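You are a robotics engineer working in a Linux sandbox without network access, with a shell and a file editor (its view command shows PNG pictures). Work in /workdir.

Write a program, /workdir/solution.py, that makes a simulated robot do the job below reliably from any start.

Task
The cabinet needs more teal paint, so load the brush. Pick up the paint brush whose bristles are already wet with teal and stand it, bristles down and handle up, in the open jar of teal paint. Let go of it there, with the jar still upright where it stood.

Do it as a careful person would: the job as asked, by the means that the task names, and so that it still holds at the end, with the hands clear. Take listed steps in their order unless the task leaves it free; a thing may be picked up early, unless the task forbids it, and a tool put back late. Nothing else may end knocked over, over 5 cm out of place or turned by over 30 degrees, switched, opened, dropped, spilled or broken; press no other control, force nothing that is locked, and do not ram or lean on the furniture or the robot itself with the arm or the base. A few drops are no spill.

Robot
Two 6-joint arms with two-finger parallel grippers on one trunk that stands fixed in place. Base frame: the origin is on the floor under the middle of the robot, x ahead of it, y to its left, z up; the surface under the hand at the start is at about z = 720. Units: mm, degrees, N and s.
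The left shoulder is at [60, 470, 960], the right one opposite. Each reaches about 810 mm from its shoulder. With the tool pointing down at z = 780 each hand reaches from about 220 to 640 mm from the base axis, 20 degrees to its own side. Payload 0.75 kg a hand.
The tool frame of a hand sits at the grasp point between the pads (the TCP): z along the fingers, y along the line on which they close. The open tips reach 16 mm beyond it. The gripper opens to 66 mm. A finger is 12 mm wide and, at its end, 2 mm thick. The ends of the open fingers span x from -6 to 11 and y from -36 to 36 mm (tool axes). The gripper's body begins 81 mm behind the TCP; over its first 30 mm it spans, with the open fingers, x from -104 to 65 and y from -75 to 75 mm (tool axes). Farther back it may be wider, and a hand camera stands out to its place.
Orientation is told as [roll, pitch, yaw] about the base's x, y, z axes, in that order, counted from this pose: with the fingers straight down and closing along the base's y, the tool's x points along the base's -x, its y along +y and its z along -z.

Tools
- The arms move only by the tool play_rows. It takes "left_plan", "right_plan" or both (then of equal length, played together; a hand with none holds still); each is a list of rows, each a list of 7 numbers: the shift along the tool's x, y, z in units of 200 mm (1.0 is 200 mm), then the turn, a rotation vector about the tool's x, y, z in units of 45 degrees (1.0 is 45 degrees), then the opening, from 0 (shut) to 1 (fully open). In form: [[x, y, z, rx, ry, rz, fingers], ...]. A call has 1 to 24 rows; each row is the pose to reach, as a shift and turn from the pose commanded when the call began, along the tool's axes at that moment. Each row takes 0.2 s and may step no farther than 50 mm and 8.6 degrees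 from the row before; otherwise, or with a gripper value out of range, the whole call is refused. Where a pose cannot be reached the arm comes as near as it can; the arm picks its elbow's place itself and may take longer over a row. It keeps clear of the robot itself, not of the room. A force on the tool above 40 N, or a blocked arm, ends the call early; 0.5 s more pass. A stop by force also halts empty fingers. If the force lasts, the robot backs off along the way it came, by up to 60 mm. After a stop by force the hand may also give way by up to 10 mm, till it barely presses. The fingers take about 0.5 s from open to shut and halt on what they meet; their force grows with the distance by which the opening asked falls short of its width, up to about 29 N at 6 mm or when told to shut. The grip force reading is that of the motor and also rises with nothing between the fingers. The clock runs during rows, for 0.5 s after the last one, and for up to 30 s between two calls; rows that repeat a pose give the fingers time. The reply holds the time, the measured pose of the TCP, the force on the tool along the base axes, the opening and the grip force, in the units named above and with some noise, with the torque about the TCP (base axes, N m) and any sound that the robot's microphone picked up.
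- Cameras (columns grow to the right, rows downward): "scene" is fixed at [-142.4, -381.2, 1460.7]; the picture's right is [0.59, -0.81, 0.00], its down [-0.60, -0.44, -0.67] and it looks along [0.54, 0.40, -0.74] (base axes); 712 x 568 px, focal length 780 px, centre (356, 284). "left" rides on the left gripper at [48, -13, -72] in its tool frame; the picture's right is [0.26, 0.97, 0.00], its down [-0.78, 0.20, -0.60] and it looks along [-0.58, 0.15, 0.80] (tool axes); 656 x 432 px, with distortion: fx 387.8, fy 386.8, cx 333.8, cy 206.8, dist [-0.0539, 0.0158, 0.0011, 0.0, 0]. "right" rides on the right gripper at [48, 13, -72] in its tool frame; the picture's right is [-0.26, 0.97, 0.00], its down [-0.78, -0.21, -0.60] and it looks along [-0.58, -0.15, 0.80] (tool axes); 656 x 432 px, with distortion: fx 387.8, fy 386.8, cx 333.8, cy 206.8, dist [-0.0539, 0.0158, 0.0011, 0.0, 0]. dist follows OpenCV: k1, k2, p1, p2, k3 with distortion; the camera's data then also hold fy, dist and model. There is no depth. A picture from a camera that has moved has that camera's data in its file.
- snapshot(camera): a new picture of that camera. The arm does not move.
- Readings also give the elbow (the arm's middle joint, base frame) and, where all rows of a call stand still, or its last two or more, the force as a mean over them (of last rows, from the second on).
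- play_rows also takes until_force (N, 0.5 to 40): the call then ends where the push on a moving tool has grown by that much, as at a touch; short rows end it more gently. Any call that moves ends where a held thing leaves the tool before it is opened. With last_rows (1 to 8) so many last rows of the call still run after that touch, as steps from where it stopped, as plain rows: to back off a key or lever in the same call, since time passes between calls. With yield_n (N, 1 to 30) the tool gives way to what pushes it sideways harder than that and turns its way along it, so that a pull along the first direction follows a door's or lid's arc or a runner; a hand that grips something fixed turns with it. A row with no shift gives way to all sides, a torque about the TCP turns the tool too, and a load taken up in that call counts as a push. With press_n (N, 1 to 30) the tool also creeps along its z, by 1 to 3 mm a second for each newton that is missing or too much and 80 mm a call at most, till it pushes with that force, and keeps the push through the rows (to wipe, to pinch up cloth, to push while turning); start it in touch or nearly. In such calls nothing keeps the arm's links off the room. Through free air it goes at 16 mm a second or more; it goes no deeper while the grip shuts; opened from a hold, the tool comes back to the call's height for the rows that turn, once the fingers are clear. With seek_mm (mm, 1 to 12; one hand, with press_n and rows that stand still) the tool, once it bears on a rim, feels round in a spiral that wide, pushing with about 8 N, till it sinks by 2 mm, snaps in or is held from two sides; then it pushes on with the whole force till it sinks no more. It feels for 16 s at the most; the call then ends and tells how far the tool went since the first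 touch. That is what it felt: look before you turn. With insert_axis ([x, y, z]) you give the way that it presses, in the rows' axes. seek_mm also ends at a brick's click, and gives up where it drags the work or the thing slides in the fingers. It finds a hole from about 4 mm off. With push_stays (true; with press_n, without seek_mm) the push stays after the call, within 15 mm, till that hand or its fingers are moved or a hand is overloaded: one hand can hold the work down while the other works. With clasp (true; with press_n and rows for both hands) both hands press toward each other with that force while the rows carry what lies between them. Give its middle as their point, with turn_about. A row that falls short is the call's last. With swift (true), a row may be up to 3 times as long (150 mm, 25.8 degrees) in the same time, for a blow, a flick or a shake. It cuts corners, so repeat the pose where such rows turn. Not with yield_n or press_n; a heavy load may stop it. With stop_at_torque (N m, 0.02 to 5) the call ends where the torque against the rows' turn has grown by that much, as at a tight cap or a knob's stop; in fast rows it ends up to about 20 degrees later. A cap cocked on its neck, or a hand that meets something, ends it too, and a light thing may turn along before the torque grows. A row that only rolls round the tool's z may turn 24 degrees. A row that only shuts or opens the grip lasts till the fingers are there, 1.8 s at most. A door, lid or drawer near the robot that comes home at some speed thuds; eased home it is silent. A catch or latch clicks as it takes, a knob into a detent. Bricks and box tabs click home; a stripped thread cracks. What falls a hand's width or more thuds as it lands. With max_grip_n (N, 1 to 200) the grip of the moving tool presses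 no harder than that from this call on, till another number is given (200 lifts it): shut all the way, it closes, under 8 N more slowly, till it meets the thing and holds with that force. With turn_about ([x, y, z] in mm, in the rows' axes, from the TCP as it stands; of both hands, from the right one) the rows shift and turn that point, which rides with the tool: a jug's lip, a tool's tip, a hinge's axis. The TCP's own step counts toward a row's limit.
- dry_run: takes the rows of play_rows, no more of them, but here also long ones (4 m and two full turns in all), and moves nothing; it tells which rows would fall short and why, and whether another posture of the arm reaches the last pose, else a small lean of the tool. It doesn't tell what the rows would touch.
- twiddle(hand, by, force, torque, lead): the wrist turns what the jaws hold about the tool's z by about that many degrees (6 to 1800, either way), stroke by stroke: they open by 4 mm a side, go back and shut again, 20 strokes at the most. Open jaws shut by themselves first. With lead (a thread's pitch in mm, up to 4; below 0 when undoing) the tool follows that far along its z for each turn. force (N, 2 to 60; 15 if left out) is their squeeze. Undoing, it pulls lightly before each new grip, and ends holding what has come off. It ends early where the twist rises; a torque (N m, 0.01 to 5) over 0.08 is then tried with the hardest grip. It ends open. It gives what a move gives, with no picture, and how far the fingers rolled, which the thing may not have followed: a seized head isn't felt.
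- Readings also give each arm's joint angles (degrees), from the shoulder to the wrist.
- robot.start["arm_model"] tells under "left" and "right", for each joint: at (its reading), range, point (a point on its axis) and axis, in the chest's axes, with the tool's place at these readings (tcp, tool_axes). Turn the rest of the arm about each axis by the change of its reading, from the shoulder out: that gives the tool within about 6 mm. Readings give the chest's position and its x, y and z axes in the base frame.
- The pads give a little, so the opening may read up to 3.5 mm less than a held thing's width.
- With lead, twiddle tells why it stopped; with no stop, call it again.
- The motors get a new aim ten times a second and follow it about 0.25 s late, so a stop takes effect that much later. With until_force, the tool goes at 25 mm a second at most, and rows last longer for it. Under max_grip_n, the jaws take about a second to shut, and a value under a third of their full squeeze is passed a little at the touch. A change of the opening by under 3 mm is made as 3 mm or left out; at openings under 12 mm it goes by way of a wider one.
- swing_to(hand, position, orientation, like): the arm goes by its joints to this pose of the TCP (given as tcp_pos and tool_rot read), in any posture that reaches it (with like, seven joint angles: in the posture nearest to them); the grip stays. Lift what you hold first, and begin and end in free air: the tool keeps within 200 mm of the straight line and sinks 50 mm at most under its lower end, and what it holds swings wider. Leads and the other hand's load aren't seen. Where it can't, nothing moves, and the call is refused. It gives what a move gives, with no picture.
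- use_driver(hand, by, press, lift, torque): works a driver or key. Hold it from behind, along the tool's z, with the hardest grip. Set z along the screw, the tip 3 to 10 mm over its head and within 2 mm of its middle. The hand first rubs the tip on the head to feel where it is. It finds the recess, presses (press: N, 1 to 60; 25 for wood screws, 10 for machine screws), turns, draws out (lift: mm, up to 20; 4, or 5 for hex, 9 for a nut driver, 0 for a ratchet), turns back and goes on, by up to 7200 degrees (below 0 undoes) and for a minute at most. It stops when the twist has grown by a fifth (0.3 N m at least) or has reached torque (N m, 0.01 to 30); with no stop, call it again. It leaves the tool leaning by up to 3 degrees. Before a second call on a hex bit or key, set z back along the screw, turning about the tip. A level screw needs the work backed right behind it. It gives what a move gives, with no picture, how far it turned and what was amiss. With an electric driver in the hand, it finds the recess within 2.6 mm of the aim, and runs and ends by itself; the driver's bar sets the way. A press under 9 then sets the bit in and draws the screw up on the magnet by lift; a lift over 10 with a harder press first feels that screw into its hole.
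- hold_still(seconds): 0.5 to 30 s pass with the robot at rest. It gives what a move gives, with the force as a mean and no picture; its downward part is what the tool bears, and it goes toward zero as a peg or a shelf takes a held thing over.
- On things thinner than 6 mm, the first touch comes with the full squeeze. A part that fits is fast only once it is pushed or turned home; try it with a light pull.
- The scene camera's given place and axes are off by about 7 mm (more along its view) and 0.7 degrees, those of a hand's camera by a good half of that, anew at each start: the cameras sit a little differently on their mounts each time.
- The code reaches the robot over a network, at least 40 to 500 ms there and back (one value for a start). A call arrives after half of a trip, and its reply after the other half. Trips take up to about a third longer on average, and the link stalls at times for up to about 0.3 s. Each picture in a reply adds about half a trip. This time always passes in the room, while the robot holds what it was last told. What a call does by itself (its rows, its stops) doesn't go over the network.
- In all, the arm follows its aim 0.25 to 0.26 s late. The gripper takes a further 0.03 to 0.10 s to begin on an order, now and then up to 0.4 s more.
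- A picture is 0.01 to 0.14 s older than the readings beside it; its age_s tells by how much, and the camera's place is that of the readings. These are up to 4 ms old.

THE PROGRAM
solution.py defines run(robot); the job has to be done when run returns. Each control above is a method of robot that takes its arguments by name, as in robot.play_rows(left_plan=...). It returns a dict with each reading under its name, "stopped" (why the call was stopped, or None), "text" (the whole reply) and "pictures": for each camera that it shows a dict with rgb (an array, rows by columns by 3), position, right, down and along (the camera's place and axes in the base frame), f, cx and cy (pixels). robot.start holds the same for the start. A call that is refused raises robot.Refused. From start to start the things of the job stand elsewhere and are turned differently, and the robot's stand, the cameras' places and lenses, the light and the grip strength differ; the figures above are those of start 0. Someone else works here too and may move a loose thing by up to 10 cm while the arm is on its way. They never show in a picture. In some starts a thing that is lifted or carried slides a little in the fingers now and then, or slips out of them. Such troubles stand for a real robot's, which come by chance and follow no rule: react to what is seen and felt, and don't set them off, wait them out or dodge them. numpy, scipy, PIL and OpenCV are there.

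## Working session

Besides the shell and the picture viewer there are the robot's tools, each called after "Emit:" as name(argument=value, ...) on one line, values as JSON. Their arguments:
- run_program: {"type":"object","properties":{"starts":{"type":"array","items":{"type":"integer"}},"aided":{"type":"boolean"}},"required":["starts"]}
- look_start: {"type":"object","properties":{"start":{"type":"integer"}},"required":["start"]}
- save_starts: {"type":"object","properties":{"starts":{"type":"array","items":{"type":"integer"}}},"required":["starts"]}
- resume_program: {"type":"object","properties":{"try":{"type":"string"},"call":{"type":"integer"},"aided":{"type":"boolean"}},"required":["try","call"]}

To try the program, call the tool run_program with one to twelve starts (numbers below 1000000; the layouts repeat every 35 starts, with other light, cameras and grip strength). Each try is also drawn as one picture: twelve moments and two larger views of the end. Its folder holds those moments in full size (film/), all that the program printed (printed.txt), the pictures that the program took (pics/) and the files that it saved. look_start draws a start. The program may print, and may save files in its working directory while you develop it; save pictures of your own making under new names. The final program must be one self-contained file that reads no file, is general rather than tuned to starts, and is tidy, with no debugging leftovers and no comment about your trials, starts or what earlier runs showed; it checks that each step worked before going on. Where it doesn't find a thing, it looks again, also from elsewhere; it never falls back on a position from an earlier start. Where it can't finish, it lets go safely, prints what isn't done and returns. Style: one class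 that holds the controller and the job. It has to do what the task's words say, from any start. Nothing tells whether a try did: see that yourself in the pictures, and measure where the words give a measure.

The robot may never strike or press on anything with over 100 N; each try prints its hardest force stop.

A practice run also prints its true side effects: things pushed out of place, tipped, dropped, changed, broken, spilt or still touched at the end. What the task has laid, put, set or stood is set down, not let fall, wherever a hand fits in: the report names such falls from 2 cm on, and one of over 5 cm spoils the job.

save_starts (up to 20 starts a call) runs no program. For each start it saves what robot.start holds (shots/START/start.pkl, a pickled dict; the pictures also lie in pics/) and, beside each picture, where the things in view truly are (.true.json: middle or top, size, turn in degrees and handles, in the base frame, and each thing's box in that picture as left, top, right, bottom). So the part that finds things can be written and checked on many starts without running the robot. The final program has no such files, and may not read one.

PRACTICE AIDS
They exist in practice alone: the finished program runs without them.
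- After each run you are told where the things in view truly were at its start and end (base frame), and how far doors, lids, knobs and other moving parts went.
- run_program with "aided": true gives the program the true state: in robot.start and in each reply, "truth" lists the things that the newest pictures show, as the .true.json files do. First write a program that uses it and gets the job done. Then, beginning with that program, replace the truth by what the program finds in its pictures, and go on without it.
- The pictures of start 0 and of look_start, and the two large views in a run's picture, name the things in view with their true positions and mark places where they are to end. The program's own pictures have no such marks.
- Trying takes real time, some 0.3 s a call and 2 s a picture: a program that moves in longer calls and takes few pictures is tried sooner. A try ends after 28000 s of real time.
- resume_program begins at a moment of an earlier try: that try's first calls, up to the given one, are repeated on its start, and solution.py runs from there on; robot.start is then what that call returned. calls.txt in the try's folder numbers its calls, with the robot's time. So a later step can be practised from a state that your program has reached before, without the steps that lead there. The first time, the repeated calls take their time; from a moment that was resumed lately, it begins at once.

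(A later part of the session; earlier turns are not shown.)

```bash
cd /workdir && sed -n 680,1000p solution.py
```

```text
                return pose
        return None

    def confirm_lying_brush(self, view, poses, least_score, least_edges):
        pose, score = self.best_pose(self.brush_score, view, poses)
        if score < least_score:
            return None
        height, tilt = view["height_error"], view["angle_error"]
        pose, agreeing = self.fit(view, self.brush_edges, pose, (30, 30, height, tilt, tilt, 10))
        return pose if agreeing >= least_edges else None

    # ------------------------------------------------------------------ planning

    @staticmethod
    def lying(point, yaw, station=NECK):
        """Pose of a brush that lies level with that station at `point`; its handle points along `yaw`."""
        return shift(*point) @ turn(2, yaw) @ shift(x=-station)

    def levelled(self, seen):
        """The pose of a brush seen on the table as if it lay level and flat."""
        return self.lying(apply(seen @ np.linalg.inv(self.lie), [NECK, 0, 0]), heading(seen[:3, 0]))

    def on_table(self, pose):
        neck = apply(pose, [NECK, 0, 0])
        return self.lying([*neck[:2], BRUSH_AXIS_Z], heading(pose[:3, 0]))

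    def standing(self, bearing, height, lean=LEAN, gap=None):
        """Pose of the brush over the jar's floor, leaning towards `bearing`: in the middle, or `gap` from the rim."""
        offset = 0.0 if gap is None else RIM_CONTACT - gap - (JAR_HEIGHT - JAR_FLOOR) * np.tan(np.radians(lean))
        return shift(*self.jar) @ turn(2, bearing) @ shift(offset, 0, JAR_FLOOR + height) @ turn(1, lean - 90)

    @staticmethod
    def grip(station, tilt, roll, side):
        """Tool pose in the lying brush's frame with the fingertips on the table.

        With a positive tilt the fingers point towards the bristles; `side` turns the hand half round.
        """
        turned = turn(0, roll) @ turn(1, tilt) @ FINGERS_DOWN @ turn(2, side)
        tips = apply(turned, FINGER_CORNERS)
        lowest = tips[tips[:, 2].argmin()]
        pad = tips.mean(axis=0) - 3 * turned[:3, 2]
        drop = lowest[2] - 10 * abs(np.sin(np.radians(roll)))
        return shift(station - pad[0], -pad[1], TABLE_Z - BRUSH_AXIS_Z - drop) @ turned

    def first_lift(self, brush, grip):
        """Tool poses that take the brush off the table and out from under the base plate."""
        spheres = self.brush_spheres(brush)
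        out = max(0.0, PLATE_HIGH[0] + 15 - (spheres[:, 0] - spheres[:, 3]).min())
        return [shift(z=22) @ brush @ grip, shift(out, 0, 22) @ brush @ grip]

    def lift_poses(self, hand, brush, grip):
        """Tool poses from the table on up to carrying height, or None if something is in the way."""
        poses = self.first_lift(brush, grip)
        poses += [self.raised(hand, poses[-1], height) for height in (poses[-1][2, 3] + 60, CARRY_Z)]
        return poses if self.can_carry(hand, poses, grip) else None

    @staticmethod
    def watching_pose(target, bearing, slope, distance):
        """Tool pose whose camera looks at `target` along `bearing`, `slope` degrees off straight down."""
        turned = turn(2, bearing) @ turn(1, CAMERA_PITCH - slope) @ FINGERS_DOWN
        sight = apply(turned @ turn(1, -CAMERA_PITCH), UP)
        return shift(*(target - distance * sight - apply(turned, CAMERA_IN_TOOL))) @ turned

    def grasp_quality(self, hand, brush, grip, gap):
        """How much room a grasp has for joints and hand, with the pose to look from first; None if too little."""
        grasp = brush @ grip
        poses = [grasp] + [self.raised(hand, grasp, grasp[2, 3] + height) for height in (30, 75, 100)]
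        if not self.fits(hand, poses, room=7.0, gap=gap):
            return None
        bearing = heading(np.cross(grasp[:3, 1], UP))
        middle = apply(brush, [BRUSH_LENGTH / 2, 0, 0])
        for slope, distance in itertools.product((10, 25, -5, 40, 50, -20, 60), (270, 330)):
            outlook = self.watching_pose(middle, bearing, slope, distance)
            if (outlook[2, 3] > TABLE_Z + JAR_HEIGHT + 45 and self.fits(hand, [outlook])
                    and self.leg(hand, outlook, poses[-1], None, 0.0)):
                room, clear = self.joint_room(hand, grasp), min(self.clearance(hand, pose) for pose in poses)
                return min(room, 25) + min(clear, 30), outlook
        return None

    def insertion_poses(self, bearing, in_hand):
        """Tool poses over the jar, at rest in it and drawn back from the brush."""
        to_tool = np.linalg.inv(in_hand)
        rest = self.standing(bearing, 0, gap=0.0) @ to_tool
        return [self.standing(bearing, HOVER_HEIGHT) @ to_tool, self.standing(bearing, 0) @ to_tool,
                rest, rest @ shift(z=-RETREAT)]

    def bearings(self, hand, in_hand, start):
        """Directions in which this hand can lean the brush in the jar, as (quality, bearing), best first."""
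        options = []
        for bearing in range(0, 360, 15):
            poses = self.insertion_poses(bearing, in_hand)
            room = min(self.joint_room(hand, pose) for pose in poses)
            if room >= 9 and self.fits(hand, poses):
                swing = np.abs(self.inverse(hand, poses[0]) - self.inverse(hand, start))[3:].max()
                clear = min(self.clearance(hand, pose) for pose in poses)
                options.append((min(room, 30) + min(clear, 25) - swing / 12, bearing))
        return sorted(options, reverse=True)

    def lookouts(self, watcher, obstacles, blockers):
        """Poses from which a hand sees the jar and what is over it past the blockers: (direction, quality, pose)."""
        over_jar = self.jar + np.outer([JAR_HEIGHT, 135, 175, 215], UP)
        found = []
        for direction in range(0, 360, 10):
            foot = [self.jar - JAR_RADIUS * turn(2, direction + side)[:3, 0] for side in (0, -60, 60)]
            options = []
            for slope, distance in ((68, 350), (58, 330), (68, 290), (48, 340), (62, 420), (50, 420), (62, 510)):
                pose = self.watching_pose(self.jar + 140 * UP, direction, slope, distance)
                rays = np.linspace(np.r_[over_jar, foot], apply(pose, CAMERA_IN_TOOL), 40)
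                rays = np.concatenate([rays, np.zeros((40, 7, 1))], axis=2)
                past_plate = self.gap_to_plate(rays.reshape(-1, 4))
                if (past_plate > 3 and self.fits(watcher, [pose], obstacles, gap=15.0)
                        and self.gap_between(rays[:, :5].reshape(-1, 4), blockers) > 10):
                    options.append((direction, min(past_plate, 24) / 20 - max(distance, 350) / 150, pose))
            if options:
                found.append(max(options, key=lambda option: option[1]))
        return sorted(found, key=lambda option: -option[1])

    def lookout_pair(self, holder, bearing, in_hand):
        """Two lookouts well apart that the other hand can reach, or None.

        The first shows the brush's flat face; the last, where the hand stays, shows its lean.
        """
        def alike(one, other):
            return abs(np.cos(np.radians(one - other)))

        watcher, poses = OTHER[holder], self.insertion_poses(bearing, in_hand)
        working = [self.spheres(holder, pose) for pose in poses]
        obstacles = np.concatenate(working + [self.brush_spheres(poses[0] @ in_hand)])
        blockers = np.concatenate([spheres[len(FINGER_SPHERES):] for spheres in working[:3]])
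        from_scene = heading(self.jar - self.robot.start["pictures"]["scene"]["position"])
        pairs = []
        for first, last in itertools.permutations(self.lookouts(watcher, obstacles, blockers), 2):
            apart = abs(wrap(first[0] - last[0]))
            if 20 <= apart <= 120:
                quality = (min(apart, 60) / 40 - apart / 300 + first[1] / 2 + last[1]
                           + min(alike(first[0], bearing), 0.7) - abs(alike(last[0], bearing) - 0.55)
                           - alike(last[0], from_scene) / 2)
                pairs.append((quality, [first[2], last[2]]))
        for _, pair in sorted(pairs, key=lambda option: -option[0])[:5]:
            stops = [self.parking_pose(watcher), *pair, self.parking_pose(watcher)]
            if all(self.route(watcher, here, there, obstacles) for here, there in zip(stops, stops[1:])):
                return pair
        return None

    def can_reach(self, hand, pose, start=None):
        """Whether a route leads there, from the parking pose unless told otherwise, with the other arm parked."""
        parked = self.spheres(OTHER[hand], self.parking_pose(OTHER[hand]))
        return bool(self.route(hand, self.parking_pose(hand) if start is None else start, pose, parked))

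    def plan_insertion(self, hand, in_hand, start, bearings):
        """The first of these bearings to which the brush can be carried and watched, with its lookouts; or None."""
        for _, bearing in bearings[:6]:
            if self.can_reach(hand, self.insertion_poses(bearing, in_hand)[0], start):
                pair = self.lookout_pair(hand, bearing, in_hand)
                if pair:
                    return bearing, pair
        return None

    def plan_grasp(self, brush, gap=12.0):
        """Hand, grip, outlook and lift of the best grasp from which the brush can be stood in the jar, or None."""
        options = []
        for hand, side, tilt, roll in itertools.product(HANDS, (0, 180), (25, 20, 15, 10), (0, -8, 8)):
            grip = self.grip(NECK, tilt, roll, side)
            grasp = self.grasp_quality(hand, brush, grip, gap)
            lift = grasp and self.lift_poses(hand, brush, grip)
            bearings = lift and self.bearings(hand, np.linalg.inv(grip), lift[-1])
            if bearings:
                quality = grasp[0] + bearings[0][0] + tilt / 2 - 3 * abs(roll) - side / 20
                options.append((quality, hand, grip, grasp[1], lift, bearings))
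        for _, hand, grip, outlook, lift, bearings in sorted(options, key=lambda option: -option[0]):
            if self.can_reach(hand, outlook) and self.plan_insertion(hand, np.linalg.inv(grip), lift[-1], bearings):
                return hand, grip, outlook, lift
        return None

    def can_carry(self, hand, poses, grip):
        """Whether arm and brush pass along these poses."""
        path = self.lines(poses, 40.0, 15.0)
        brush = np.concatenate([self.brush_spheres(pose @ np.linalg.inv(grip)) for pose in path])
        return (self.gap_to_jar(brush) > min(8.0, self.gap_to_jar(self.brush_spheres(self.brush)) - 2)
                and self.fits(hand, path, room=4.0, gap=5.0))

    def is_free(self, brush):
        """Whether a recent picture shows bare table, or just the wet brush, all over this footprint."""
        patch = apply(brush, self.grid((-20, -40), (BRUSH_LENGTH + 21, 41), 10.0, -5.0))
        own = apply(np.linalg.inv(self.brush), patch)
        free = (np.abs(own[:, 1]) < 42) & (np.abs(own[:, 0] - BRUSH_LENGTH / 2) < BRUSH_LENGTH / 2 + 22)
        for view in self.table_views:
            warmth, seen = self.sample(view, patch)
            free |= seen & (np.abs(warmth) < 0.04)
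        return free.mean() > 0.97

    def is_borne(self, brush, stations):
        """Whether these stations lie no nearer than jar or brush did; the table's near edge is hard to see."""
        edge = min(self.jar[0] - JAR_RADIUS, apply(self.brush, [BRUSH_LENGTH / 2, 0, 0])[0])
        return apply(brush, np.outer(stations, [1, 0, 0]))[:, 0].min() > edge

    def free_spots(self):
        """Places on the table near the brush's own where it could lie, nearest first."""
        neck, yaw = apply(self.brush, [NECK, 0, 0]), heading(self.brush[:3, 0])
        moves = itertools.product((0, 50, 100, 150, -50, -100, -150), range(-180, 181, 60), (0, 35, -35, 70, -70))
        for dx, dy, turned in sorted(moves, key=lambda move: np.hypot(*move[:2]) + abs(move[2])):
            spot = self.lying(neck + [dx, dy, 0], yaw + turned)
            spheres = self.brush_spheres(spot)
            if (spheres[:, 0].min() > PLATE_HIGH[0] + 25 and self.gap_to_jar(spheres) > 45
                    and apply(spot, [NECK, 0, 0])[0] > PLATE_HIGH[0] + 115
                    and self.is_borne(spot, (BRISTLE_END, NECK)) and self.is_free(spot)):
                yield spot

    def way_down(self, hand, grip, spot, slant):
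        """Tool poses that set the held brush on its tips at a slant and fold it flat; None if they are not clear."""
        pads, slanted = (grip @ PADS)[:3, 3], spot @ turn(1, -slant)
        arc = [apply(spot @ shift(x=-0.4 * angle) @ turn(1, -angle), pads) for angle in range(slant, -1, -5)]
        fold = [shift(*(point - apply(slanted, pads))) @ slanted @ grip for point in arc]
        if (self.gap_to_jar(self.brush_spheres(spot)) < 10 or not self.fits(hand, fold, room=4.0, gap=5.0)
                or (slant and not self.is_borne(spot, [-0.4 * slant]))):
            return None
        lift = self.lift_poses(hand, fold[0] @ np.linalg.inv(grip), grip)
        return lift and lift[::-1] + [shift(z=15) @ pose for pose in fold] + fold[-1:]

    def plan_shunt(self, gap, spots):
        """For a brush that lies awkwardly: hand, grip, outlook and the way to a better spot, or None."""
        options = []
        for hand, side, station, tilt, roll in itertools.product(
                HANDS, (0, 180), (NECK, 89.0, 64.0, 185.0), (0, 15, -15, -28, 28, -42, 42), (0, -10, 10, -20, 20)):
            grip = self.grip(station, tilt, roll, side)
            grasp = self.grasp_quality(hand, self.brush, grip, gap)
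            if grasp:
                quality = grasp[0] - abs(roll) - abs(tilt) / 5 - abs(station - 110) / 4
                options.append((quality, hand, grip, grasp[1]))
        options.sort(key=lambda option: -option[0])
        for spot in itertools.islice(self.free_spots(), spots if options else 0):
            if self.plan_grasp(spot, 22.0):
                for _, hand, grip, outlook in options:
                    way = self.first_lift(self.brush, grip) + [shift(z=30) @ spot @ grip, spot @ grip]
                    if self.can_carry(hand, way, grip) and self.can_reach(hand, outlook):
                        return hand, grip, outlook, way
        return None

    def plan_pick(self):
        """Hand, grip, outlook, and the way to carry the brush: up, or to a better spot first; or None."""
        for gap, spots in ((12.0, 16), (5.0, 70)):
            plan = self.plan_grasp(self.brush, gap) or self.plan_shunt(gap, spots)
            if plan:
                return plan
        return None
    # ------------------------------------------------------------------ finding the things

    def take_in(self, view):
        """Fill in whichever of jar and brush is still missing from this view."""
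        self.table_views = self.table_views[-3:] + [view]
        if self.jar is None:
            jar, _ = self.find_jar(view)
            self.jar = None if jar is None else np.r_[jar[:2, 3], TABLE_Z]
        if self.brush is None:
            brush = self.find_lying_brush(view)
            if brush is not None:
                self.brush, self.stood = self.on_table(brush), None
        return self.jar is not None and self.brush is not None

    def survey(self):
        """Find jar and brush anew: in the scene, then with the arms out of its view, then from both hands."""
        self.jar = self.brush = None
        self.table_views = []
        if self.take_in(self.look("scene")):
            return
        self.park_both()
        if self.take_in(self.look("scene")):
            return
        for x, y, hand in itertools.product((340, 500, 240), (100, -100, 290), HANDS[::-1]):
            target = np.array([x, y * np.sign(self.arms[hand]["shoulder"][1]), TABLE_Z])
            for bearing, slope in itertools.product((0, 45, -45), (15, 35)):
                pose = self.watching_pose(target, bearing, slope, 400)
                parked = self.spheres(OTHER[hand], self.parking_pose(OTHER[hand]))
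                if self.fits(hand, [pose], parked):
                    self.park(OTHER[hand])
                    self.travel(hand, pose)
                    if self.take_in(self.look(hand)):
                        return
                    break
        raise Setback("the jar was not found" if self.jar is None else "the wet brush was not found")

    def sight_jar(self, camera):
        """A new view, its pose corrected so that the jar stands at its known place; None if the jar is not in it.

        Its "nudge" is how far the jar has gone since this camera's last look from the same place.
        """
        view = self.look(camera)
        eye, before, seen = self.jar_sights.get(camera, (np.zeros((4, 4)), None, 0))
        agreeing = 0
        if np.linalg.norm(eye - view["pose"]) < 8.0:
            jar, agreeing = self.fit(view, self.jar_edges, before, (3, 3, 0.5, 0.1, 0.1, 0.01))
        if agreeing < max(30, 0.6 * seen):
            jar, seen = self.find_jar(view, self.jar)
            if jar is None:
                return None
            before = jar
        nudge = (jar - before)[:2, 3]
        self.jar_sights[camera] = view["pose"], shift(*nudge) @ before, seen
        if not self.agrees(view, jar, self.jar):
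            self.jar, self.jar_sights = np.r_[jar[:2, 3], TABLE_Z], {}
            raise Setback("the jar is not where it was seen before")
        return dict(view, pose=shift(*self.jar) @ np.linalg.inv(jar) @ view["pose"], nudge=nudge)

    # ------------------------------------------------------------------ taking and laying down the brush

    def line_up(self):
        """Plan the grasp and confirm it from the hand's camera; plans anew if the brush has been moved."""
        for _ in range(4):
            plan = self.plan_pick()
            if plan is None:
                self.park_both()
                self.table_views.append(self.look("scene"))
                plan = self.plan_pick()
            if plan is None:
                raise Setback("neither hand can take the brush where it lies")
            hand, grip, outlook, way = plan
            self.park(OTHER[hand])
            self.travel(hand, outlook)
            view = self.look(hand)
            seen = self.find_lying_brush(view, apply(self.brush, [BRISTLE_END, 0, 0]))
            if seen is None:
```

```bash
cd /workdir && sed -n 1000,1323p solution.py
```

```text
            if seen is None:
                raise Setback("the brush is no longer where it was seen")
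            self.table_views.append(view)
            change = twist_between(self.brush, self.on_table(seen))
            if np.linalg.norm(change[:2]) < 50 and abs(change[5]) < 15:
                self.sight_jar("scene")
                self.lie = ON_EDGE if abs(seen[2, 1]) > 0.7 else FLAT
                return hand, grip, way, self.levelled(seen)
            print("The brush has been moved.")
            self.brush = self.on_table(seen)
        raise Setback("the brush keeps being moved")

    def close_look(self, hand, expected):
        """The brush's pose from close by, where the picture shows only a part of it."""
        view = self.look(hand)
        neck, yaw = apply(expected, [NECK, 0, 0]), heading(expected[:3, 0])
        steps = np.arange(-21, 22, 3.0)
        poses = np.array([self.lying(neck + [dx, dy, dz], yaw + turned)
                          for dx, dy, dz, turned in itertools.product(steps, steps, (-8, 0, 8), (-4, 0, 4))])
        seen = self.confirm_lying_brush(view, poses @ self.lie, 0.2, 28)
        if seen is None:
            raise Setback("the brush is not under the hand")
        return self.levelled(seen)

    def grasp(self, hand, grip, brush):
        """Come down in stages, correcting by sight, rest the fingertips on the table and close."""
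        station = apply(grip, FINGER_CORNERS.mean(axis=0))[0]
        half_width = np.interp(station, BRUSH_STATIONS, BRUSH_HALF_WIDTHS)
        width = 2 * (half_width if self.lie is FLAT else BRUSH_HALF_THICKNESS)
        above = self.raised(hand, self.on_table(brush) @ grip, (self.on_table(brush) @ grip)[2, 3] + 75)
        self.move(hand, self.leg(hand, self.pose(hand), above, None, 0.0) or self.line(self.pose(hand), above))
        before = self.close_look(hand, brush)
        self.settle(hand, shift(z=30) @ before @ grip)
        brush = self.close_look(hand, before)
        self.brush = self.on_table(brush)
        if np.linalg.norm(apply(brush - before, [NECK, 0, 0])[:2]) > 14:
            raise Setback("the brush has been moved under the hand")
        if abs(brush[2, 3] - BRUSH_AXIS_Z) > 22:
            raise Setback("the brush does not lie on the table")
        self.fingers[hand] = min(1.0, (width + 30) / FULL_OPENING)
        self.settle(hand, shift(z=16) @ brush @ grip)
        self.touch_down(hand, brush @ grip, 8.0)
        self.set_fingers(hand, 0.0, 4)
        if not width - 7 < self.opening(hand) < width + 9:
            raise Setback("the fingers did not close on the brush's handle")
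        self.holder = hand
        self.seat = self.in_hand = np.linalg.inv(grip) @ self.lie
        self.tried_bearings = []

    def check_grip(self, hand):
        """Look from the holding hand whether the brush has swung down, rolled or slid between the fingers."""
        view, tool = self.look(hand), self.pose(hand)
        roll = turn(0, 90 if self.opening(hand) < LEAST_NECK_WIDTH else 0)
        swings = np.array([PADS @ turn(1, swing) for swing in range(0, 360, 6)])
        swings = swings[(tool @ swings)[:, 2, 0] > (tool @ self.seat)[2, 0] - 0.2]
        slides = [shift(-station, aside, sag) @ roll
                  for station in range(110, 211, 10) for aside in (-4, 0, 4) for sag in range(-24, 25, 6)]
        seats = (swings[:, None] @ np.array(slides)).reshape(-1, 4, 4)
        scores = self.brush_score(view, tool @ seats)
        as_before = ((np.linalg.norm(seats[:, :3, 3] - self.seat[:3, 3], axis=1) < 40)
                     & (np.abs(seats[:, :3, 1] @ self.seat[:3, 1]) > 0.7))
        if scores.max() > max(0.2, 1.7 * scores[as_before].max(initial=0)):
            print("The brush has turned in the fingers.")
            self.seat = seats[scores.argmax()]
        self.in_hand = self.seat

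    def release(self, hand):
        self.holder = None
        self.set_fingers(hand, self.opening(hand) + 4)
        self.set_fingers(hand, self.opening(hand) + 25)

    def lay_down(self, hand, target):
        """Lower the hand with the brush until the fingertips rest on the table, and let go."""
        self.settle(hand, shift(z=15) @ target)
        self.touch_down(hand, target, 20.0)
        self.release(hand)
        self.withdraw(hand)

    def put_back(self, hand):
        """Lay the held brush down where it lay, or on a free spot nearby."""
        self.park(OTHER[hand])
        as_flat = min((self.seat @ turn(0, roll) for roll in range(0, 360, 90)),
                      key=lambda seat: seat[2, 2] - 2 * abs(seat[1, 1]))
        spots = [self.brush, *itertools.islice(self.free_spots(), 30)]
        for slant, spot in itertools.product(range(0, 91, 15), spots):
            way = self.way_down(hand, np.linalg.inv(as_flat), spot, slant)
            if way and self.can_reach(hand, way[0], self.pose(hand)):
                self.travel(hand, way[0])
                self.move(hand, self.lines(way[:-1]))
                self.lay_down(hand, way[-1])
                return
        raise Setback("there is no place to lay the brush down")

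    def withdraw(self, hand):
        """Take an empty hand up out of the things on the table, and open it."""
        if self.opening(hand) < 30:
            self.set_fingers(hand, 40.0)
        self.rise(hand, CARRY_Z - 40)
        self.set_fingers(hand, FULL_OPENING)

    def pick_up(self):
        """Leave the brush held at carrying height; if it lies awkwardly, move it to a better spot first."""
        for _ in range(3):
            hand, grip, way, seen = self.line_up()
            self.grasp(hand, grip, seen)
            lifted = way[-1][2, 3] > TABLE_Z + 100
            drift = self.pose(hand) @ np.linalg.inv(shift(z=-22) @ way[0])
            poses = [self.pose(hand)] + [drift @ pose for pose in way[:2]] + (way[2:] if lifted else way[2:-1])
            self.move(hand, self.lines(poses))
            if lifted:
                return
            print("Moving the brush to where it can be taken by its neck.")
            self.brush = way[-1] @ np.linalg.inv(grip)
            self.lay_down(hand, way[-1])
        raise Setback("the brush could not be brought to a good spot")

    # ------------------------------------------------------------------ standing the brush in the jar

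    def seek_held_brush(self, view, expected, lowest):
        """The held brush's pose as one view has it, allowing for slip in the fingers; None if not seen."""
        pivot, steps = shift(x=NECK), np.arange(-48, 49, 6.0)
        turns = [expected @ pivot @ turn(1, pitch) @ turn(2, yaw) @ np.linalg.inv(pivot)
                 for pitch in range(-48, 49, 6) for yaw in (-6, 0, 6)]
        moves = np.array([shift(*(right * view["pose"][:3, 0] + down * view["pose"][:3, 1]))
                          for right in steps for down in steps])
        poses = (moves[:, None] @ np.array(turns)[None]).reshape(-1, 4, 4)

        def score(view, poses):
            likeness = (poses[:, :3, 0] @ expected[:3, 0]) ** 0.5
            return self.brush_score(view, poses, lowest) * likeness

        pose, best = self.best_pose(score, view, poses)
        if best < 0.3:
            return None
        pose, agreeing = self.fit(view, partial(self.brush_edges, lowest=lowest), pose, (15, 15, 15, 5, 15, 8))
        return pose if agreeing >= 20 else None

    def fit_held_brush(self, seeds, expected, spread, lowest):
        """The pose that suits all views, starting from a guess for each, and how many edges agree with it."""
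        edges, centre = partial(self.brush_edges, lowest=lowest), shift(x=NECK)
        matches = [self.match_edges(view, edges, seed, 6.0) for view, seed in seeds]
        pose, agreeing = seeds[0][1], 0
        for scale, reach_mm in ((12.0, None), (4.0, 4.5), (2.0, 3.0), (1.2, 3.0), (1.0, None)):
            pose, agreeing = self.solve_pose(matches, pose, expected, np.array(spread, float), scale, centre)
            if reach_mm:
                matches = [self.match_edges(view, edges, pose, reach_mm) for view, _ in seeds]
        return pose, agreeing

    def measure_brush(self, hand, views, spread, lowest=0.0):
        """Renew the brush's pose in the hand: where it was expected, unless the views show it better elsewhere."""
        expected, views = self.pose(hand) @ self.in_hand, [view for view in views if view]
        if all(view["name"] == "scene" for view in views):
            raise Setback("the watching hand does not see the jar")
        pose, agreeing = self.fit_held_brush([(view, expected) for view in views], expected, spread, lowest)
        seeds = [(view, self.seek_held_brush(view, expected, lowest)) for view in views]
        seeds = [(view, seed) for view, seed in seeds if seed is not None]
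        if seeds:
            loose = np.maximum(spread, SLIP_SPREAD)
            slid, _ = self.fit_held_brush(seeds, expected, loose, lowest)
            slid, count = self.fit_held_brush([(view, slid) for view in views], expected, loose, lowest)
            if count > 1.15 * agreeing:
                pose, agreeing = slid, count
        if not seeds or agreeing < 30:
            raise Setback("the held brush is not seen")
        self.in_hand = np.linalg.inv(self.pose(hand)) @ pose
        return pose

    def hover(self, hand):
        """Carry the brush over the jar and measure from two sides how it sits in the hand."""
        watcher = OTHER[hand]
        self.park(watcher)
        self.sight_jar("scene")
        self.check_grip(hand)
        bearings = sorted(self.bearings(hand, self.in_hand, self.pose(hand)),
                          key=lambda option: any(abs(wrap(option[1] - tried)) < 20 for tried in self.tried_bearings))
        plan = self.plan_insertion(hand, self.in_hand, self.pose(hand), bearings)
        if plan is None or len(self.tried_bearings) >= TRIES_PER_GRIP:
            self.put_back(hand)
            raise Setback("the hand cannot bring the brush into the jar with this grip")
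        bearing, lookouts = plan
        self.tried_bearings.append(bearing)
        over_jar = self.insertion_poses(bearing, self.in_hand)[0]
        self.travel(hand, over_jar, max(CARRY_Z - 20, over_jar[2, 3] - 15))
        views = []
        for lookout in lookouts:
            self.travel(watcher, lookout)
            views.append(self.sight_jar(watcher))
        views.append(self.sight_jar("scene"))
        if sum(view is not None for view in views) < 2:
            raise Setback("the jar is not seen from two sides")
        self.measure_brush(hand, views, ARM_SPREAD)
        swing = wrap(heading(self.in_hand[[2, 0], 0]) - heading(self.seat[[2, 0], 0]))
        if abs(swing) > 15:
            self.seat = PADS @ turn(1, swing) @ np.linalg.inv(PADS) @ self.seat
            raise Setback("the brush has swung in the fingers")
        return bearing

    def steer(self, hand, target, lowest, tolerance, step=12.0):
        """Move and look until the brush's head is at `target`; tells whether it met the jar on the way."""
        head = np.array([[0, 0, 0], [FERRULE_END, 0, 0]])
        for _ in range(4):
            self.settle(hand, target @ np.linalg.inv(self.in_hand), apply(self.in_hand, head.mean(axis=0)),
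                        tolerance * 0.6, step)
            view = self.sight_jar(OTHER[hand])
            pose = self.measure_brush(hand, [view, self.sight_jar("scene")], SWAY_SPREAD, lowest)
            miss = np.linalg.norm((apply(pose, head) - apply(target, head)) * [1, 1, 0.6], axis=1).max()
            if lowest >= FERRULE_END and np.linalg.norm(view["nudge"]) > 1.2 and miss < 15:
                return True
            if miss < tolerance:
                break
        if miss > 9:
            raise Setback("the brush does not go where it is steered")
        return False

    def lower_in(self, hand, bearing):
        """Lower the brush into the jar in stages, looking after each, and set it on the floor beside the rim."""
        self.steer(hand, self.standing(bearing, HOVER_HEIGHT - 14), 0.0, 7.0)
        self.steer(hand, self.standing(bearing, MOUTH_HEIGHT), PAINT_END + 2, 6.0)
        rest = self.standing(bearing, 0, gap=0.0)
        if (self.steer(hand, self.standing(bearing, 28, gap=8.0), FERRULE_END, 5.0)
                or self.steer(hand, self.standing(bearing, 20, gap=0.0), FERRULE_END, 2.5, 4.0)):
            brush = self.pose(hand) @ self.in_hand
            rest = brush @ shift(x=rest[2, 3] - brush[2, 3])
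        self.touch_down(hand, shift(z=4) @ rest @ np.linalg.inv(self.in_hand), 0.0)

    def let_go(self, hand):
        """Open, draw back and see how the brush has settled; gives the watching hand's view of it."""
        self.stood = self.pose(hand) @ self.in_hand
        self.release(hand)
        self.move(hand, self.line(self.pose(hand), self.pose(hand) @ shift(z=-RETREAT), 12.0))
        self.set_fingers(hand, FULL_OPENING)
        view = self.sight_jar(OTHER[hand])
        self.locate_in_jar([view, self.sight_jar("scene")])
        return view

    def well_apart(self, eye, other):
        """Whether two cameras see the jar from clearly different sides."""
        centre = self.jar + 140 * UP
        return unit(eye - centre) @ unit(other - centre) < np.cos(np.radians(38))

    def locate_in_jar(self, views):
        """Renew the standing brush's pose; tells whether two sides show its handle rising out of the upright jar."""
        leaning = itertools.product(range(0, 360, 4), (0, 8), range(0, 46, 3), (-6, 0, 6))
        poses = np.array([self.standing(*way) for way in leaning])
        sights = [(view["pose"][:3, 3], self.brush_score(view, poses, SHOULDER_END)) for view in views if view]
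        scores = np.zeros(len(poses))
        for (eye, first), (other, second) in itertools.combinations(sights, 2):
            if self.well_apart(eye, other):
                scores = np.maximum(scores, np.minimum(first, second))
        if scores.max() < 0.65:
            return False
        self.stood = poses[scores.argmax()]
        return True

    def inspect_jar(self, views):
        """Clear the hands and tell whether the brush stands in the jar; in doubt, look from more sides."""
        self.park_both()
        views = views + [self.sight_jar("scene")]
        eyes = [view["pose"][:3, 3] for view in views if view]
        for hand in HANDS * 2:
            if self.locate_in_jar(views):
                return True
            obstacles, parked = self.in_the_way(hand), self.spheres(OTHER[hand], self.pose(OTHER[hand]))
            for _, _, lookout in self.lookouts(hand, obstacles, parked):
                eye = apply(lookout, CAMERA_IN_TOOL)
                if (all(self.well_apart(eye, other) for other in eyes)
                        and self.route(hand, self.pose(hand), lookout, obstacles)):
                    self.travel(hand, lookout)
                    views.append(self.sight_jar(hand))
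                    eyes.append(eye)
                    self.park(hand)
                    break
        return self.locate_in_jar(views)

    # ------------------------------------------------------------------ the job

    def attempt(self):
        """Do whatever is left of the job."""
        if self.stood is not None and self.jar is not None and self.inspect_jar([]):
            return
        if self.holder is None:
            self.survey()
            self.pick_up()
        hand = self.holder
        self.lower_in(hand, self.hover(hand))
        if not self.inspect_jar([self.let_go(hand)]):
            raise Setback("the brush is not seen standing in the jar")

    def recover(self):
        """Bring the arms up into free air after a setback."""
        for hand in HANDS:
            if hand == self.holder:
                self.rise(hand, CARRY_Z)
            else:
                self.withdraw(hand)
        if self.holder is None:
            self.park_both()

    def give_up(self):
        if self.holder:
            self.put_back(self.holder)
        self.park_both()

    @staticmethod
    def succeeds(step):
        try:
            step()
        except Setback as setback:
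            print(f"Setback: {setback}.")
            return False
        return True

    def run(self):
        for _ in range(ATTEMPTS):
            if self.succeeds(self.attempt):
                print("Done: the brush stands in the jar.")
                return
            self.succeeds(self.recover)
        self.succeeds(self.give_up)
        print("Not done: the brush is not seen standing in the jar.")


def run(robot):
    BrushLoader(robot).run()
```

```bash
cd /workdir && cat dev/build.sh && head -5 dev/p_job.py && tail -5 dev/p_plan.py && grep -n "beside the rim" dev/*.py
```

```text
cd /workdir; cat dev/p_head.py dev/p_arm.py dev/p_vision.py dev/p_plan.py dev/p_job.py > dev/core.py
if [ "$1" = final ]; then grep -v 'self\.note(' dev/core.py > solution.py; else cat dev/core.py dev/p_dev.py > solution.py; fi
    # ------------------------------------------------------------------ finding the things

    def take_in(self, view):
        """Fill in whichever of jar and brush is still missing from this view."""
        self.table_views = self.table_views[-3:] + [view]
        for gap, spots in ((12.0, 16), (5.0, 70)):
            plan = self.plan_grasp(self.brush, gap) or self.plan_shunt(gap, spots)
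            if plan:
                return plan
        return None
dev/core.py:1230:        """Lower the brush into the jar in stages, looking after each, and set it on the floor beside the rim."""
dev/p_job.py:300:        """Lower the brush into the jar in stages, looking after each, and set it on the floor beside the rim."""
```

```bash
cd /workdir && echo "" >> dev/p_plan.py && sed -i 's/and set it on the floor beside the rim\./down to the floor, leaning towards the rim./' dev/p_job.py && sh dev/build.sh final && python3 dev/lint.py; grep -n -B3 "finding the things" solution.py; grep -n "Lower the brush into" solution.py; awk 'length > 120' solution.py; python3 -c "import ast;ast.parse(open('/workdir/solution.py').read())"; grep -n "note\|open(\|truth\|pickle" solution.py; md5sum solution.py; cp solution.py final_a.py
```

```text
unused def __init__
undefined set()
undefined self. set()
923-                return plan
924-        return None
925-
926:    # ------------------------------------------------------------------ finding the things
1216:        """Lower the brush into the jar in stages, looking after each, down to the floor, leaning towards the rim."""
0ba55d66e3a65ce9f94035fa92efcf10  solution.py
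```

Emit:
run_program(starts=[2007,2043,2079,2115,2151,2187,2223,2259,2295,2331,2367,2403])

```text
start 2007: the program ran to its end; ended at 113 s after 67 calls; force stops 0; side effects: none; picture: runs/036_start2007/film.png
truly, at the start (base frame, mm): wet paint brush middle [288.0, 182.0, 727.0], turned 89.0 degrees; teal paint jar middle [258.0, -71.0, 764.0], turned 125.0 degrees; teal paint jar lid middle [383.0, -125.0, 727.0], turned -90.0 degrees; sanding block middle [458.0, 410.0, 735.0], turned -75.0 degrees; used stir stick middle [348.0, 380.0, 722.0], turned -85.0 degrees; narrow paint brush middle [550.0, 182.0, 725.0], turned -94.0 degrees; water mister trigger middle [740.0, 419.0, 900.0], turned to -0.0 degrees (shut 0.0, open 20.0); wide paint brush middle [619.0, 182.0, 728.0], turned -82.0 degrees; water mister middle [740.0, 450.0, 832.0], turned 90.0 degrees
truly, at the end (base frame, mm): wet paint brush middle [258.0, -83.0, 838.0], turned 49.0 degrees; teal paint jar middle [258.0, -70.0, 764.0], turned 123.0 degrees; used stir stick middle [348.0, 380.0, 722.0], turned -85.0 degrees; black rag middle [520.0, -407.0, 734.0], its own corners [[545.0, -401.0, 721.0], [551.0, -346.0, 721.0], [443.0, -374.0, 721.0], [524.0, -505.0, 721.0]], 42% lying open; coral paint jar middle [509.0, -589.0, 754.0], turned -50.0 degrees
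truly, parts that move: water mister trigger turns from 0 (shut) to 20 (open) degrees: -0 at the start, -0 to -0 on the way, -0 at the end; mirror door turns from 0 (shut) to 120 (open) degrees: 0 at the start, 0 to 0 on the way, 0 at the end
Done: the brush stands in the jar.

start 2043: the program ran to its end; ended at 132 s after 105 calls; force stops 0; side effects: none; picture: runs/036_start2043/film.png
truly, at the start (base frame, mm): wet paint brush middle [363.0, 181.0, 727.0], turned -177.0 degrees; teal paint jar middle [260.0, -70.0, 764.0], turned 65.0 degrees; teal paint jar lid middle [423.0, -125.0, 727.0], turned -90.0 degrees; used stir stick middle [388.0, 380.0, 722.0], turned -85.0 degrees; sanding block middle [498.0, 410.0, 735.0], turned -75.0 degrees; narrow paint brush middle [590.0, 182.0, 725.0], turned -94.0 degrees; black rag middle [520.0, -407.0, 734.0], its own corners [[545.0, -401.0, 721.0], [551.0, -346.0, 721.0], [443.0, -374.0, 721.0], [524.0, -505.0, 721.0]], 42% lying open; wide paint brush middle [659.0, 182.0, 728.0], turned -82.0 degrees
truly, at the end (base frame, mm): wet paint brush middle [245.0, -95.0, 838.0], turned 59.0 degrees; teal paint jar middle [260.0, -70.0, 764.0], turned 65.0 degrees; used stir stick middle [388.0, 380.0, 722.0], turned -85.0 degrees; sanding block middle [498.0, 410.0, 735.0], turned -75.0 degrees; black rag middle [520.0, -407.0, 734.0], its own corners [[545.0, -401.0, 721.0], [551.0, -346.0, 721.0], [443.0, -374.0, 721.0], [524.0, -505.0, 721.0]], 42% lying open; coral paint jar middle [509.0, -589.0, 754.0], turned -50.0 degrees
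Setback: the brush slipped out of the fingers.
Setback: the brush slipped out of the fingers.
Done: the brush stands in the jar.

start 2079: the program ran to its end; ended at 69 s after 54 calls; force stops 0; side effects: none; picture: runs/036_start2079/film.png
truly, at the start (base frame, mm): wet paint brush middle [445.0, 93.0, 727.0], turned 165.0 degrees; teal paint jar middle [414.0, -48.0, 764.0], turned -93.0 degrees; teal paint jar lid middle [500.0, -175.0, 727.0], turned -90.0 degrees; used stir stick middle [465.0, 330.0, 722.0], turned -85.0 degrees
truly, at the end (base frame, mm): wet paint brush middle [453.0, -52.0, 822.0], turned 175.0 degrees; teal paint jar middle [414.0, -48.0, 764.0], turned -93.0 degrees; used stir stick middle [465.0, 330.0, 722.0], turned -85.0 degrees; sanding block middle [575.0, 360.0, 735.0], turned -75.0 degrees
truly, parts that move: mirror door turns from 0 (shut) to 120 (open) degrees: 0 at the start, 0 to 0 on the way, 0 at the end
Done: the brush stands in the jar.

start 2115: the program ran to its end; ended at 79 s after 56 calls; force stops 0; side effects: none; picture: runs/036_start2115/film.png
truly, at the start (base frame, mm): wet paint brush middle [413.0, 264.0, 727.0], turned -89.0 degrees; teal paint jar middle [295.0, 47.0, 764.0], turned 127.0 degrees; teal paint jar lid middle [525.0, -35.0, 727.0], turned -90.0 degrees; used stir stick middle [490.0, 470.0, 722.0], turned -85.0 degrees; water mister trigger middle [740.0, 419.0, 900.0], turned to -0.0 degrees (shut 0.0, open 20.0); sanding block middle [600.0, 500.0, 735.0], turned -75.0 degrees
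truly, at the end (base frame, mm): wet paint brush middle [321.0, 62.0, 838.0], turned -149.0 degrees; teal paint jar middle [295.0, 47.0, 764.0], turned 127.0 degrees; used stir stick middle [490.0, 470.0, 722.0], turned -85.0 degrees; black rag middle [520.0, -407.0, 734.0], its own corners [[545.0, -401.0, 721.0], [551.0, -346.0, 721.0], [443.0, -374.0, 721.0], [524.0, -505.0, 721.0]], 42% lying open; coral paint jar middle [509.0, -589.0, 754.0], turned -50.0 degrees
truly, parts that move: water mister trigger turns from 0 (shut) to 20 (open) degrees: -0 at the start, -0 to -0 on the way, -0 at the end
Done: the brush stands in the jar.

start 2151: the program ran to its end; ended at 129 s after 95 calls; force stops 0; side effects: none; picture: runs/036_start2151/film.png
truly, at the start (base frame, mm): wet paint brush middle [366.0, 200.0, 727.0], turned 155.0 degrees; teal paint jar middle [238.0, -124.0, 764.0], turned 117.0 degrees; teal paint jar lid middle [391.0, -75.0, 727.0], turned -90.0 degrees; black rag middle [470.0, -357.0, 734.0], its own corners [[495.0, -351.0, 721.0], [501.0, -296.0, 721.0], [393.0, -324.0, 721.0], [474.0, -455.0, 721.0]], 42% lying open; used stir stick middle [356.0, 430.0, 722.0], turned -85.0 degrees; narrow paint brush middle [558.0, 232.0, 725.0], turned -94.0 degrees; sanding block middle [466.0, 460.0, 735.0], turned -75.0 degrees
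truly, at the end (base frame, mm): wet paint brush middle [221.0, -150.0, 838.0], turned 56.0 degrees; teal paint jar middle [238.0, -124.0, 764.0], turned 117.0 degrees; used stir stick middle [356.0, 430.0, 722.0], turned -85.0 degrees; sanding block middle [466.0, 460.0, 735.0], turned -75.0 degrees; coral paint jar middle [459.0, -539.0, 754.0], turned -50.0 degrees; black rag middle [470.0, -357.0, 734.0], its own corners [[495.0, -351.0, 721.0], [501.0, -296.0, 721.0], [393.0, -324.0, 721.0], [474.0, -455.0, 721.0]], 42% lying open; pink rag middle [556.0, -398.0, 734.0], its own corners [[552.0, -423.0, 721.0], [498.0, -435.0, 721.0], [516.0, -324.0, 721.0], [654.0, -393.0, 721.0]], 42% lying open
truly, parts that move: water mister trigger turns from 0 (shut) to 20 (open) degrees: -0 at the start, -0 to -0 on the way, -0 at the end
Setback: the brush slipped out of the fingers.
Done: the brush stands in the jar.

start 2187: the program ran to its end; ended at 107 s after 56 calls; force stops 0; side effects: none; picture: runs/036_start2187/film.png
truly, at the start (base frame, mm): wet paint brush middle [388.0, 84.0, 727.0], turned 49.0 degrees; teal paint jar middle [369.0, -103.0, 764.0], turned 109.0 degrees; teal paint jar lid middle [525.0, -163.0, 727.0], turned -90.0 degrees; black rag middle [520.0, -407.0, 734.0], its own corners [[545.0, -401.0, 721.0], [551.0, -346.0, 721.0], [443.0, -374.0, 721.0], [524.0, -505.0, 721.0]], 42% lying open; used stir stick middle [490.0, 342.0, 722.0], turned -85.0 degrees
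truly, at the end (base frame, mm): wet paint brush middle [363.0, -132.0, 838.0], turned 77.0 degrees; teal paint jar middle [369.0, -103.0, 764.0], turned 109.0 degrees; black rag middle [520.0, -407.0, 734.0], its own corners [[545.0, -401.0, 721.0], [551.0, -346.0, 721.0], [443.0, -374.0, 721.0], [524.0, -505.0, 721.0]], 42% lying open; used stir stick middle [490.0, 342.0, 722.0], turned -85.0 degrees; coral paint jar middle [509.0, -589.0, 754.0], turned -50.0 degrees
truly, parts that move: water mister trigger turns from 0 (shut) to 20 (open) degrees: -0 at the start, -0 to -0 on the way, -0 at the end
Done: the brush stands in the jar.

start 2223: the program ran to its end; ended at 101 s after 69 calls; force stops 0; side effects: none; picture: runs/036_start2223/film.png
truly, at the start (base frame, mm): wet paint brush middle [383.0, 0.0, 727.0], turned 122.0 degrees; teal paint jar middle [572.0, 12.0, 764.0], turned -147.0 degrees; teal paint jar lid middle [625.0, -118.0, 727.0], turned -90.0 degrees; used stir stick middle [590.0, 387.0, 722.0], turned -85.0 degrees
truly, at the end (base frame, mm): wet paint brush middle [609.0, 25.0, 824.0], turned -161.0 degrees; teal paint jar middle [572.0, 12.0, 764.0], turned -146.0 degrees
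Setback: the brush is not under the hand.
Done: the brush stands in the jar.

start 2259: the program ran to its end; ended at 257 s after 120 calls; force stops 0; side effects: brush was dragged, not carried; picture: runs/036_start2259/film.png
truly, at the start (base frame, mm): wet paint brush middle [278.0, -16.0, 727.0], turned -136.0 degrees; teal paint jar middle [296.0, -251.0, 764.0], turned -140.0 degrees; black rag middle [470.0, -457.0, 734.0], its own corners [[495.0, -451.0, 721.0], [501.0, -396.0, 721.0], [393.0, -424.0, 721.0], [474.0, -555.0, 721.0]], 42% lying open; teal paint jar lid middle [475.0, -235.0, 727.0], turned -90.0 degrees; pink rag middle [555.0, -498.0, 734.0], its own corners [[552.0, -524.0, 721.0], [498.0, -535.0, 721.0], [516.0, -424.0, 721.0], [654.0, -493.0, 721.0]], 42% lying open; coral paint jar middle [459.0, -639.0, 754.0], turned -50.0 degrees; used stir stick middle [440.0, 270.0, 722.0], turned -85.0 degrees; white paint tray middle [581.0, -607.0, 730.0], turned -81.0 degrees; mirror door middle [779.0, -398.0, 971.0], turned to 0.0 degrees (shut 0.0, open 120.0)
truly, at the end (base frame, mm): wet paint brush middle [370.0, -23.0, 727.0], turned -126.0 degrees; teal paint jar middle [296.0, -251.0, 764.0], turned -140.0 degrees; black rag middle [470.0, -457.0, 734.0], its own corners [[495.0, -451.0, 721.0], [501.0, -396.0, 721.0], [393.0, -424.0, 721.0], [474.0, -555.0, 721.0]], 42% lying open; used stir stick middle [440.0, 270.0, 722.0], turned -85.0 degrees; coral paint jar middle [459.0, -639.0, 754.0], turned -50.0 degrees; teal paint jar lid middle [475.0, -235.0, 727.0], turned -90.0 degrees; pink rag middle [555.0, -498.0, 734.0], its own corners [[552.0, -524.0, 721.0], [498.0, -535.0, 721.0], [516.0, -424.0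, 721.0], [654.0, -493.0, 721.0]], 42% lying open; sanding block middle [550.0, 300.0, 735.0], turned -75.0 degrees
truly, parts that move: mirror door turns from 0 (shut) to 120 (open) degrees: 0 at the start, 0 to 0 on the way, 0 at the end
Setback: the brush is not under the hand.
Setback: a pose is out of the arm's reach.
Setback: a pose is out of the arm's reach.
Setback: a pose is out of the arm's reach.
Setback: a pose is out of the arm's reach.
Setback: a pose is out of the arm's reach.
Setback: a pose is out of the arm's reach.
Setback: a pose is out of the arm's reach.
Setback: a pose is out of the arm's reach.
Setback: a pose is out of the arm's reach.
Setback: a pose is out of the arm's reach.
Setback: a pose is out of the arm's reach.
Setback: a pose is out of the arm's reach.
Setback: a pose is out of the arm's reach.
Not done: the brush is not seen standing in the jar.

start 2295: the program ran to its end; ended at 118 s after 74 calls; force stops 0; side effects: none; picture: runs/036_start2295/film.png
truly, at the start (base frame, mm): wet paint brush middle [371.0, 46.0, 727.0], turned 59.0 degrees; teal paint jar middle [258.0, -237.0, 764.0], turned -14.0 degrees; black rag middle [470.0, -407.0, 734.0], its own corners [[495.0, -401.0, 721.0], [501.0, -346.0, 721.0], [393.0, -374.0, 721.0], [474.0, -505.0, 721.0]], 42% lying open; teal paint jar lid middle [475.0, -237.0, 727.0], turned -90.0 degrees; mirror door middle [779.0, -348.0, 971.0], turned to 0.0 degrees (shut 0.0, open 120.0); pink rag middle [556.0, -448.0, 734.0], its own corners [[552.0, -473.0, 721.0], [498.0, -485.0, 721.0], [516.0, -374.0, 721.0], [654.0, -443.0, 721.0]], 42% lying open; used stir stick middle [440.0, 268.0, 722.0], turned -85.0 degrees; narrow paint brush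 middle [642.0, 70.0, 725.0], turned -94.0 degrees; coral paint jar middle [459.0, -589.0, 754.0], turned -50.0 degrees; sanding block middle [550.0, 298.0, 735.0], turned -75.0 degrees; white paint tray middle [581.0, -557.0, 730.0], turned -81.0 degrees; mirrored cabinet middle [865.0, -348.0, 1060.0], turned -90.0 degrees
truly, at the end (base frame, mm): wet paint brush middle [271.0, -273.0, 821.0], turned 108.0 degrees; teal paint jar middle [259.0, -237.0, 764.0], turned -13.0 degrees; black rag middle [470.0, -407.0, 734.0], its own corners [[495.0, -401.0, 721.0], [501.0, -346.0, 721.0], [393.0, -374.0, 721.0], [474.0, -505.0, 721.0]], 42% lying open; coral paint jar middle [459.0, -589.0, 754.0], turned -50.0 degrees; pink rag middle [556.0, -448.0, 734.0], its own corners [[552.0, -473.0, 721.0], [498.0, -485.0, 721.0], [516.0, -374.0, 721.0], [654.0, -443.0, 721.0]], 42% lying open; teal paint jar lid middle [475.0, -237.0, 727.0], turned -90.0 degrees
truly, parts that move: mirror door turns from 0 (shut) to 120 (open) degrees: 0 at the start, 0 to 0 on the way, 0 at the end; water mister trigger turns from 0 (shut) to 20 (open) degrees: -0 at the start, -0 to -0 on the way, -0 at the end
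Done: the brush stands in the jar.

start 2331: the program ran to its end; ended at 86 s after 59 calls; force stops 0; side effects: none; picture: runs/036_start2331/film.png
truly, at the start (base frame, mm): wet paint brush middle [315.0, 271.0, 727.0], turned -53.0 degrees; teal paint jar middle [287.0, -63.0, 764.0], turned -139.0 degrees; teal paint jar lid middle [475.0, -40.0, 727.0], turned -90.0 degrees; used stir stick middle [440.0, 465.0, 722.0], turned -85.0 degrees; black rag middle [470.0, -357.0, 734.0], its own corners [[495.0, -351.0, 721.0], [501.0, -296.0, 721.0], [393.0, -324.0, 721.0], [474.0, -455.0, 721.0]], 42% lying open; water mister trigger middle [690.0, 469.0, 900.0], turned to -0.0 degrees (shut 0.0, open 20.0)
truly, at the end (base frame, mm): wet paint brush middle [328.0, -91.0, 831.0], turned 146.0 degrees; teal paint jar middle [287.0, -64.0, 764.0], turned -139.0 degrees; coral paint jar middle [459.0, -539.0, 754.0], turned -50.0 degrees; used stir stick middle [440.0, 465.0, 722.0], turned -85.0 degrees; black rag middle [470.0, -357.0, 734.0], its own corners [[495.0, -351.0, 721.0], [501.0, -296.0, 721.0], [393.0, -324.0, 721.0], [474.0, -455.0, 721.0]], 42% lying open; pink rag middle [555.0, -398.0, 734.0], its own corners [[552.0, -424.0, 721.0], [498.0, -435.0, 721.0], [516.0, -324.0, 721.0], [654.0, -393.0, 721.0]], 42% lying open
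truly, parts that move: water mister trigger turns from 0 (shut) to 20 (open) degrees: -0 at the start, -0 to -0 on the way, -0 at the end; mirror door turns from 0 (shut) to 120 (open) degrees: 0 at the start, 0 to 0 on the way, 0 at the end
Done: the brush stands in the jar.

start 2367: the program ran to its end; ended at 134 s after 90 calls; force stops 0; side effects: none; picture: runs/036_start2367/film.png
truly, at the start (base frame, mm): wet paint brush middle [286.0, -13.0, 727.0], turned 67.0 degrees; teal paint jar middle [554.0, -42.0, 764.0], turned 107.0 degrees; used stir stick middle [540.0, 336.0, 722.0], turned -85.0 degrees; teal paint jar lid middle [575.0, -169.0, 727.0], turned -90.0 degrees
truly, at the end (base frame, mm): wet paint brush middle [561.0, -11.0, 838.0], turned -103.0 degrees; teal paint jar middle [554.0, -42.0, 764.0], turned 107.0 degrees; black rag middle [570.0, -407.0, 734.0], its own corners [[595.0, -401.0, 721.0], [601.0, -346.0, 721.0], [493.0, -374.0, 721.0], [574.0, -505.0, 721.0]], 42% lying open; used stir stick middle [540.0, 336.0, 722.0], turned -85.0 degrees
truly, parts that move: mirror door turns from 0 (shut) to 120 (open) degrees: 0 at the start, 0 to 0 on the way, 0 at the end
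Setback: the brush slipped out of the fingers.
Done: the brush stands in the jar.

start 2403: the program ran to its end; ended at 81 s after 62 calls; force stops 0; side effects: none; picture: runs/036_start2403/film.png
truly, at the start (base frame, mm): wet paint brush middle [363.0, -40.0, 727.0], turned -170.0 degrees; teal paint jar middle [364.0, -237.0, 764.0], turned -25.0 degrees; black rag middle [520.0, -407.0, 734.0], its own corners [[545.0, -401.0, 721.0], [551.0, -346.0, 721.0], [443.0, -374.0, 721.0], [524.0, -505.0, 721.0]], 42% lying open; teal paint jar lid middle [525.0, -186.0, 727.0], turned -90.0 degrees; used stir stick middle [490.0, 319.0, 722.0], turned -85.0 degrees; coral paint jar middle [509.0, -589.0, 754.0], turned -50.0 degrees; pink rag middle [606.0, -448.0, 734.0], its own corners [[602.0, -473.0, 721.0], [548.0, -485.0, 721.0], [566.0, -374.0, 721.0], [704.0, -443.0, 721.0]], 42% lying open; narrow paint brush middle [692.0, 121.0, 725.0], turned -94.0 degrees
truly, at the end (base frame, mm): wet paint brush middle [354.0, -212.0, 838.0], turned -58.0 degrees; teal paint jar middle [364.0, -235.0, 764.0], turned -27.0 degrees; black rag middle [520.0, -407.0, 734.0], its own corners [[545.0, -401.0, 721.0], [551.0, -346.0, 721.0], [443.0, -374.0, 721.0], [524.0, -505.0, 721.0]], 42% lying open; coral paint jar middle [509.0, -589.0, 754.0], turned -50.0 degrees
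Done: the brush stands in the jar.
```

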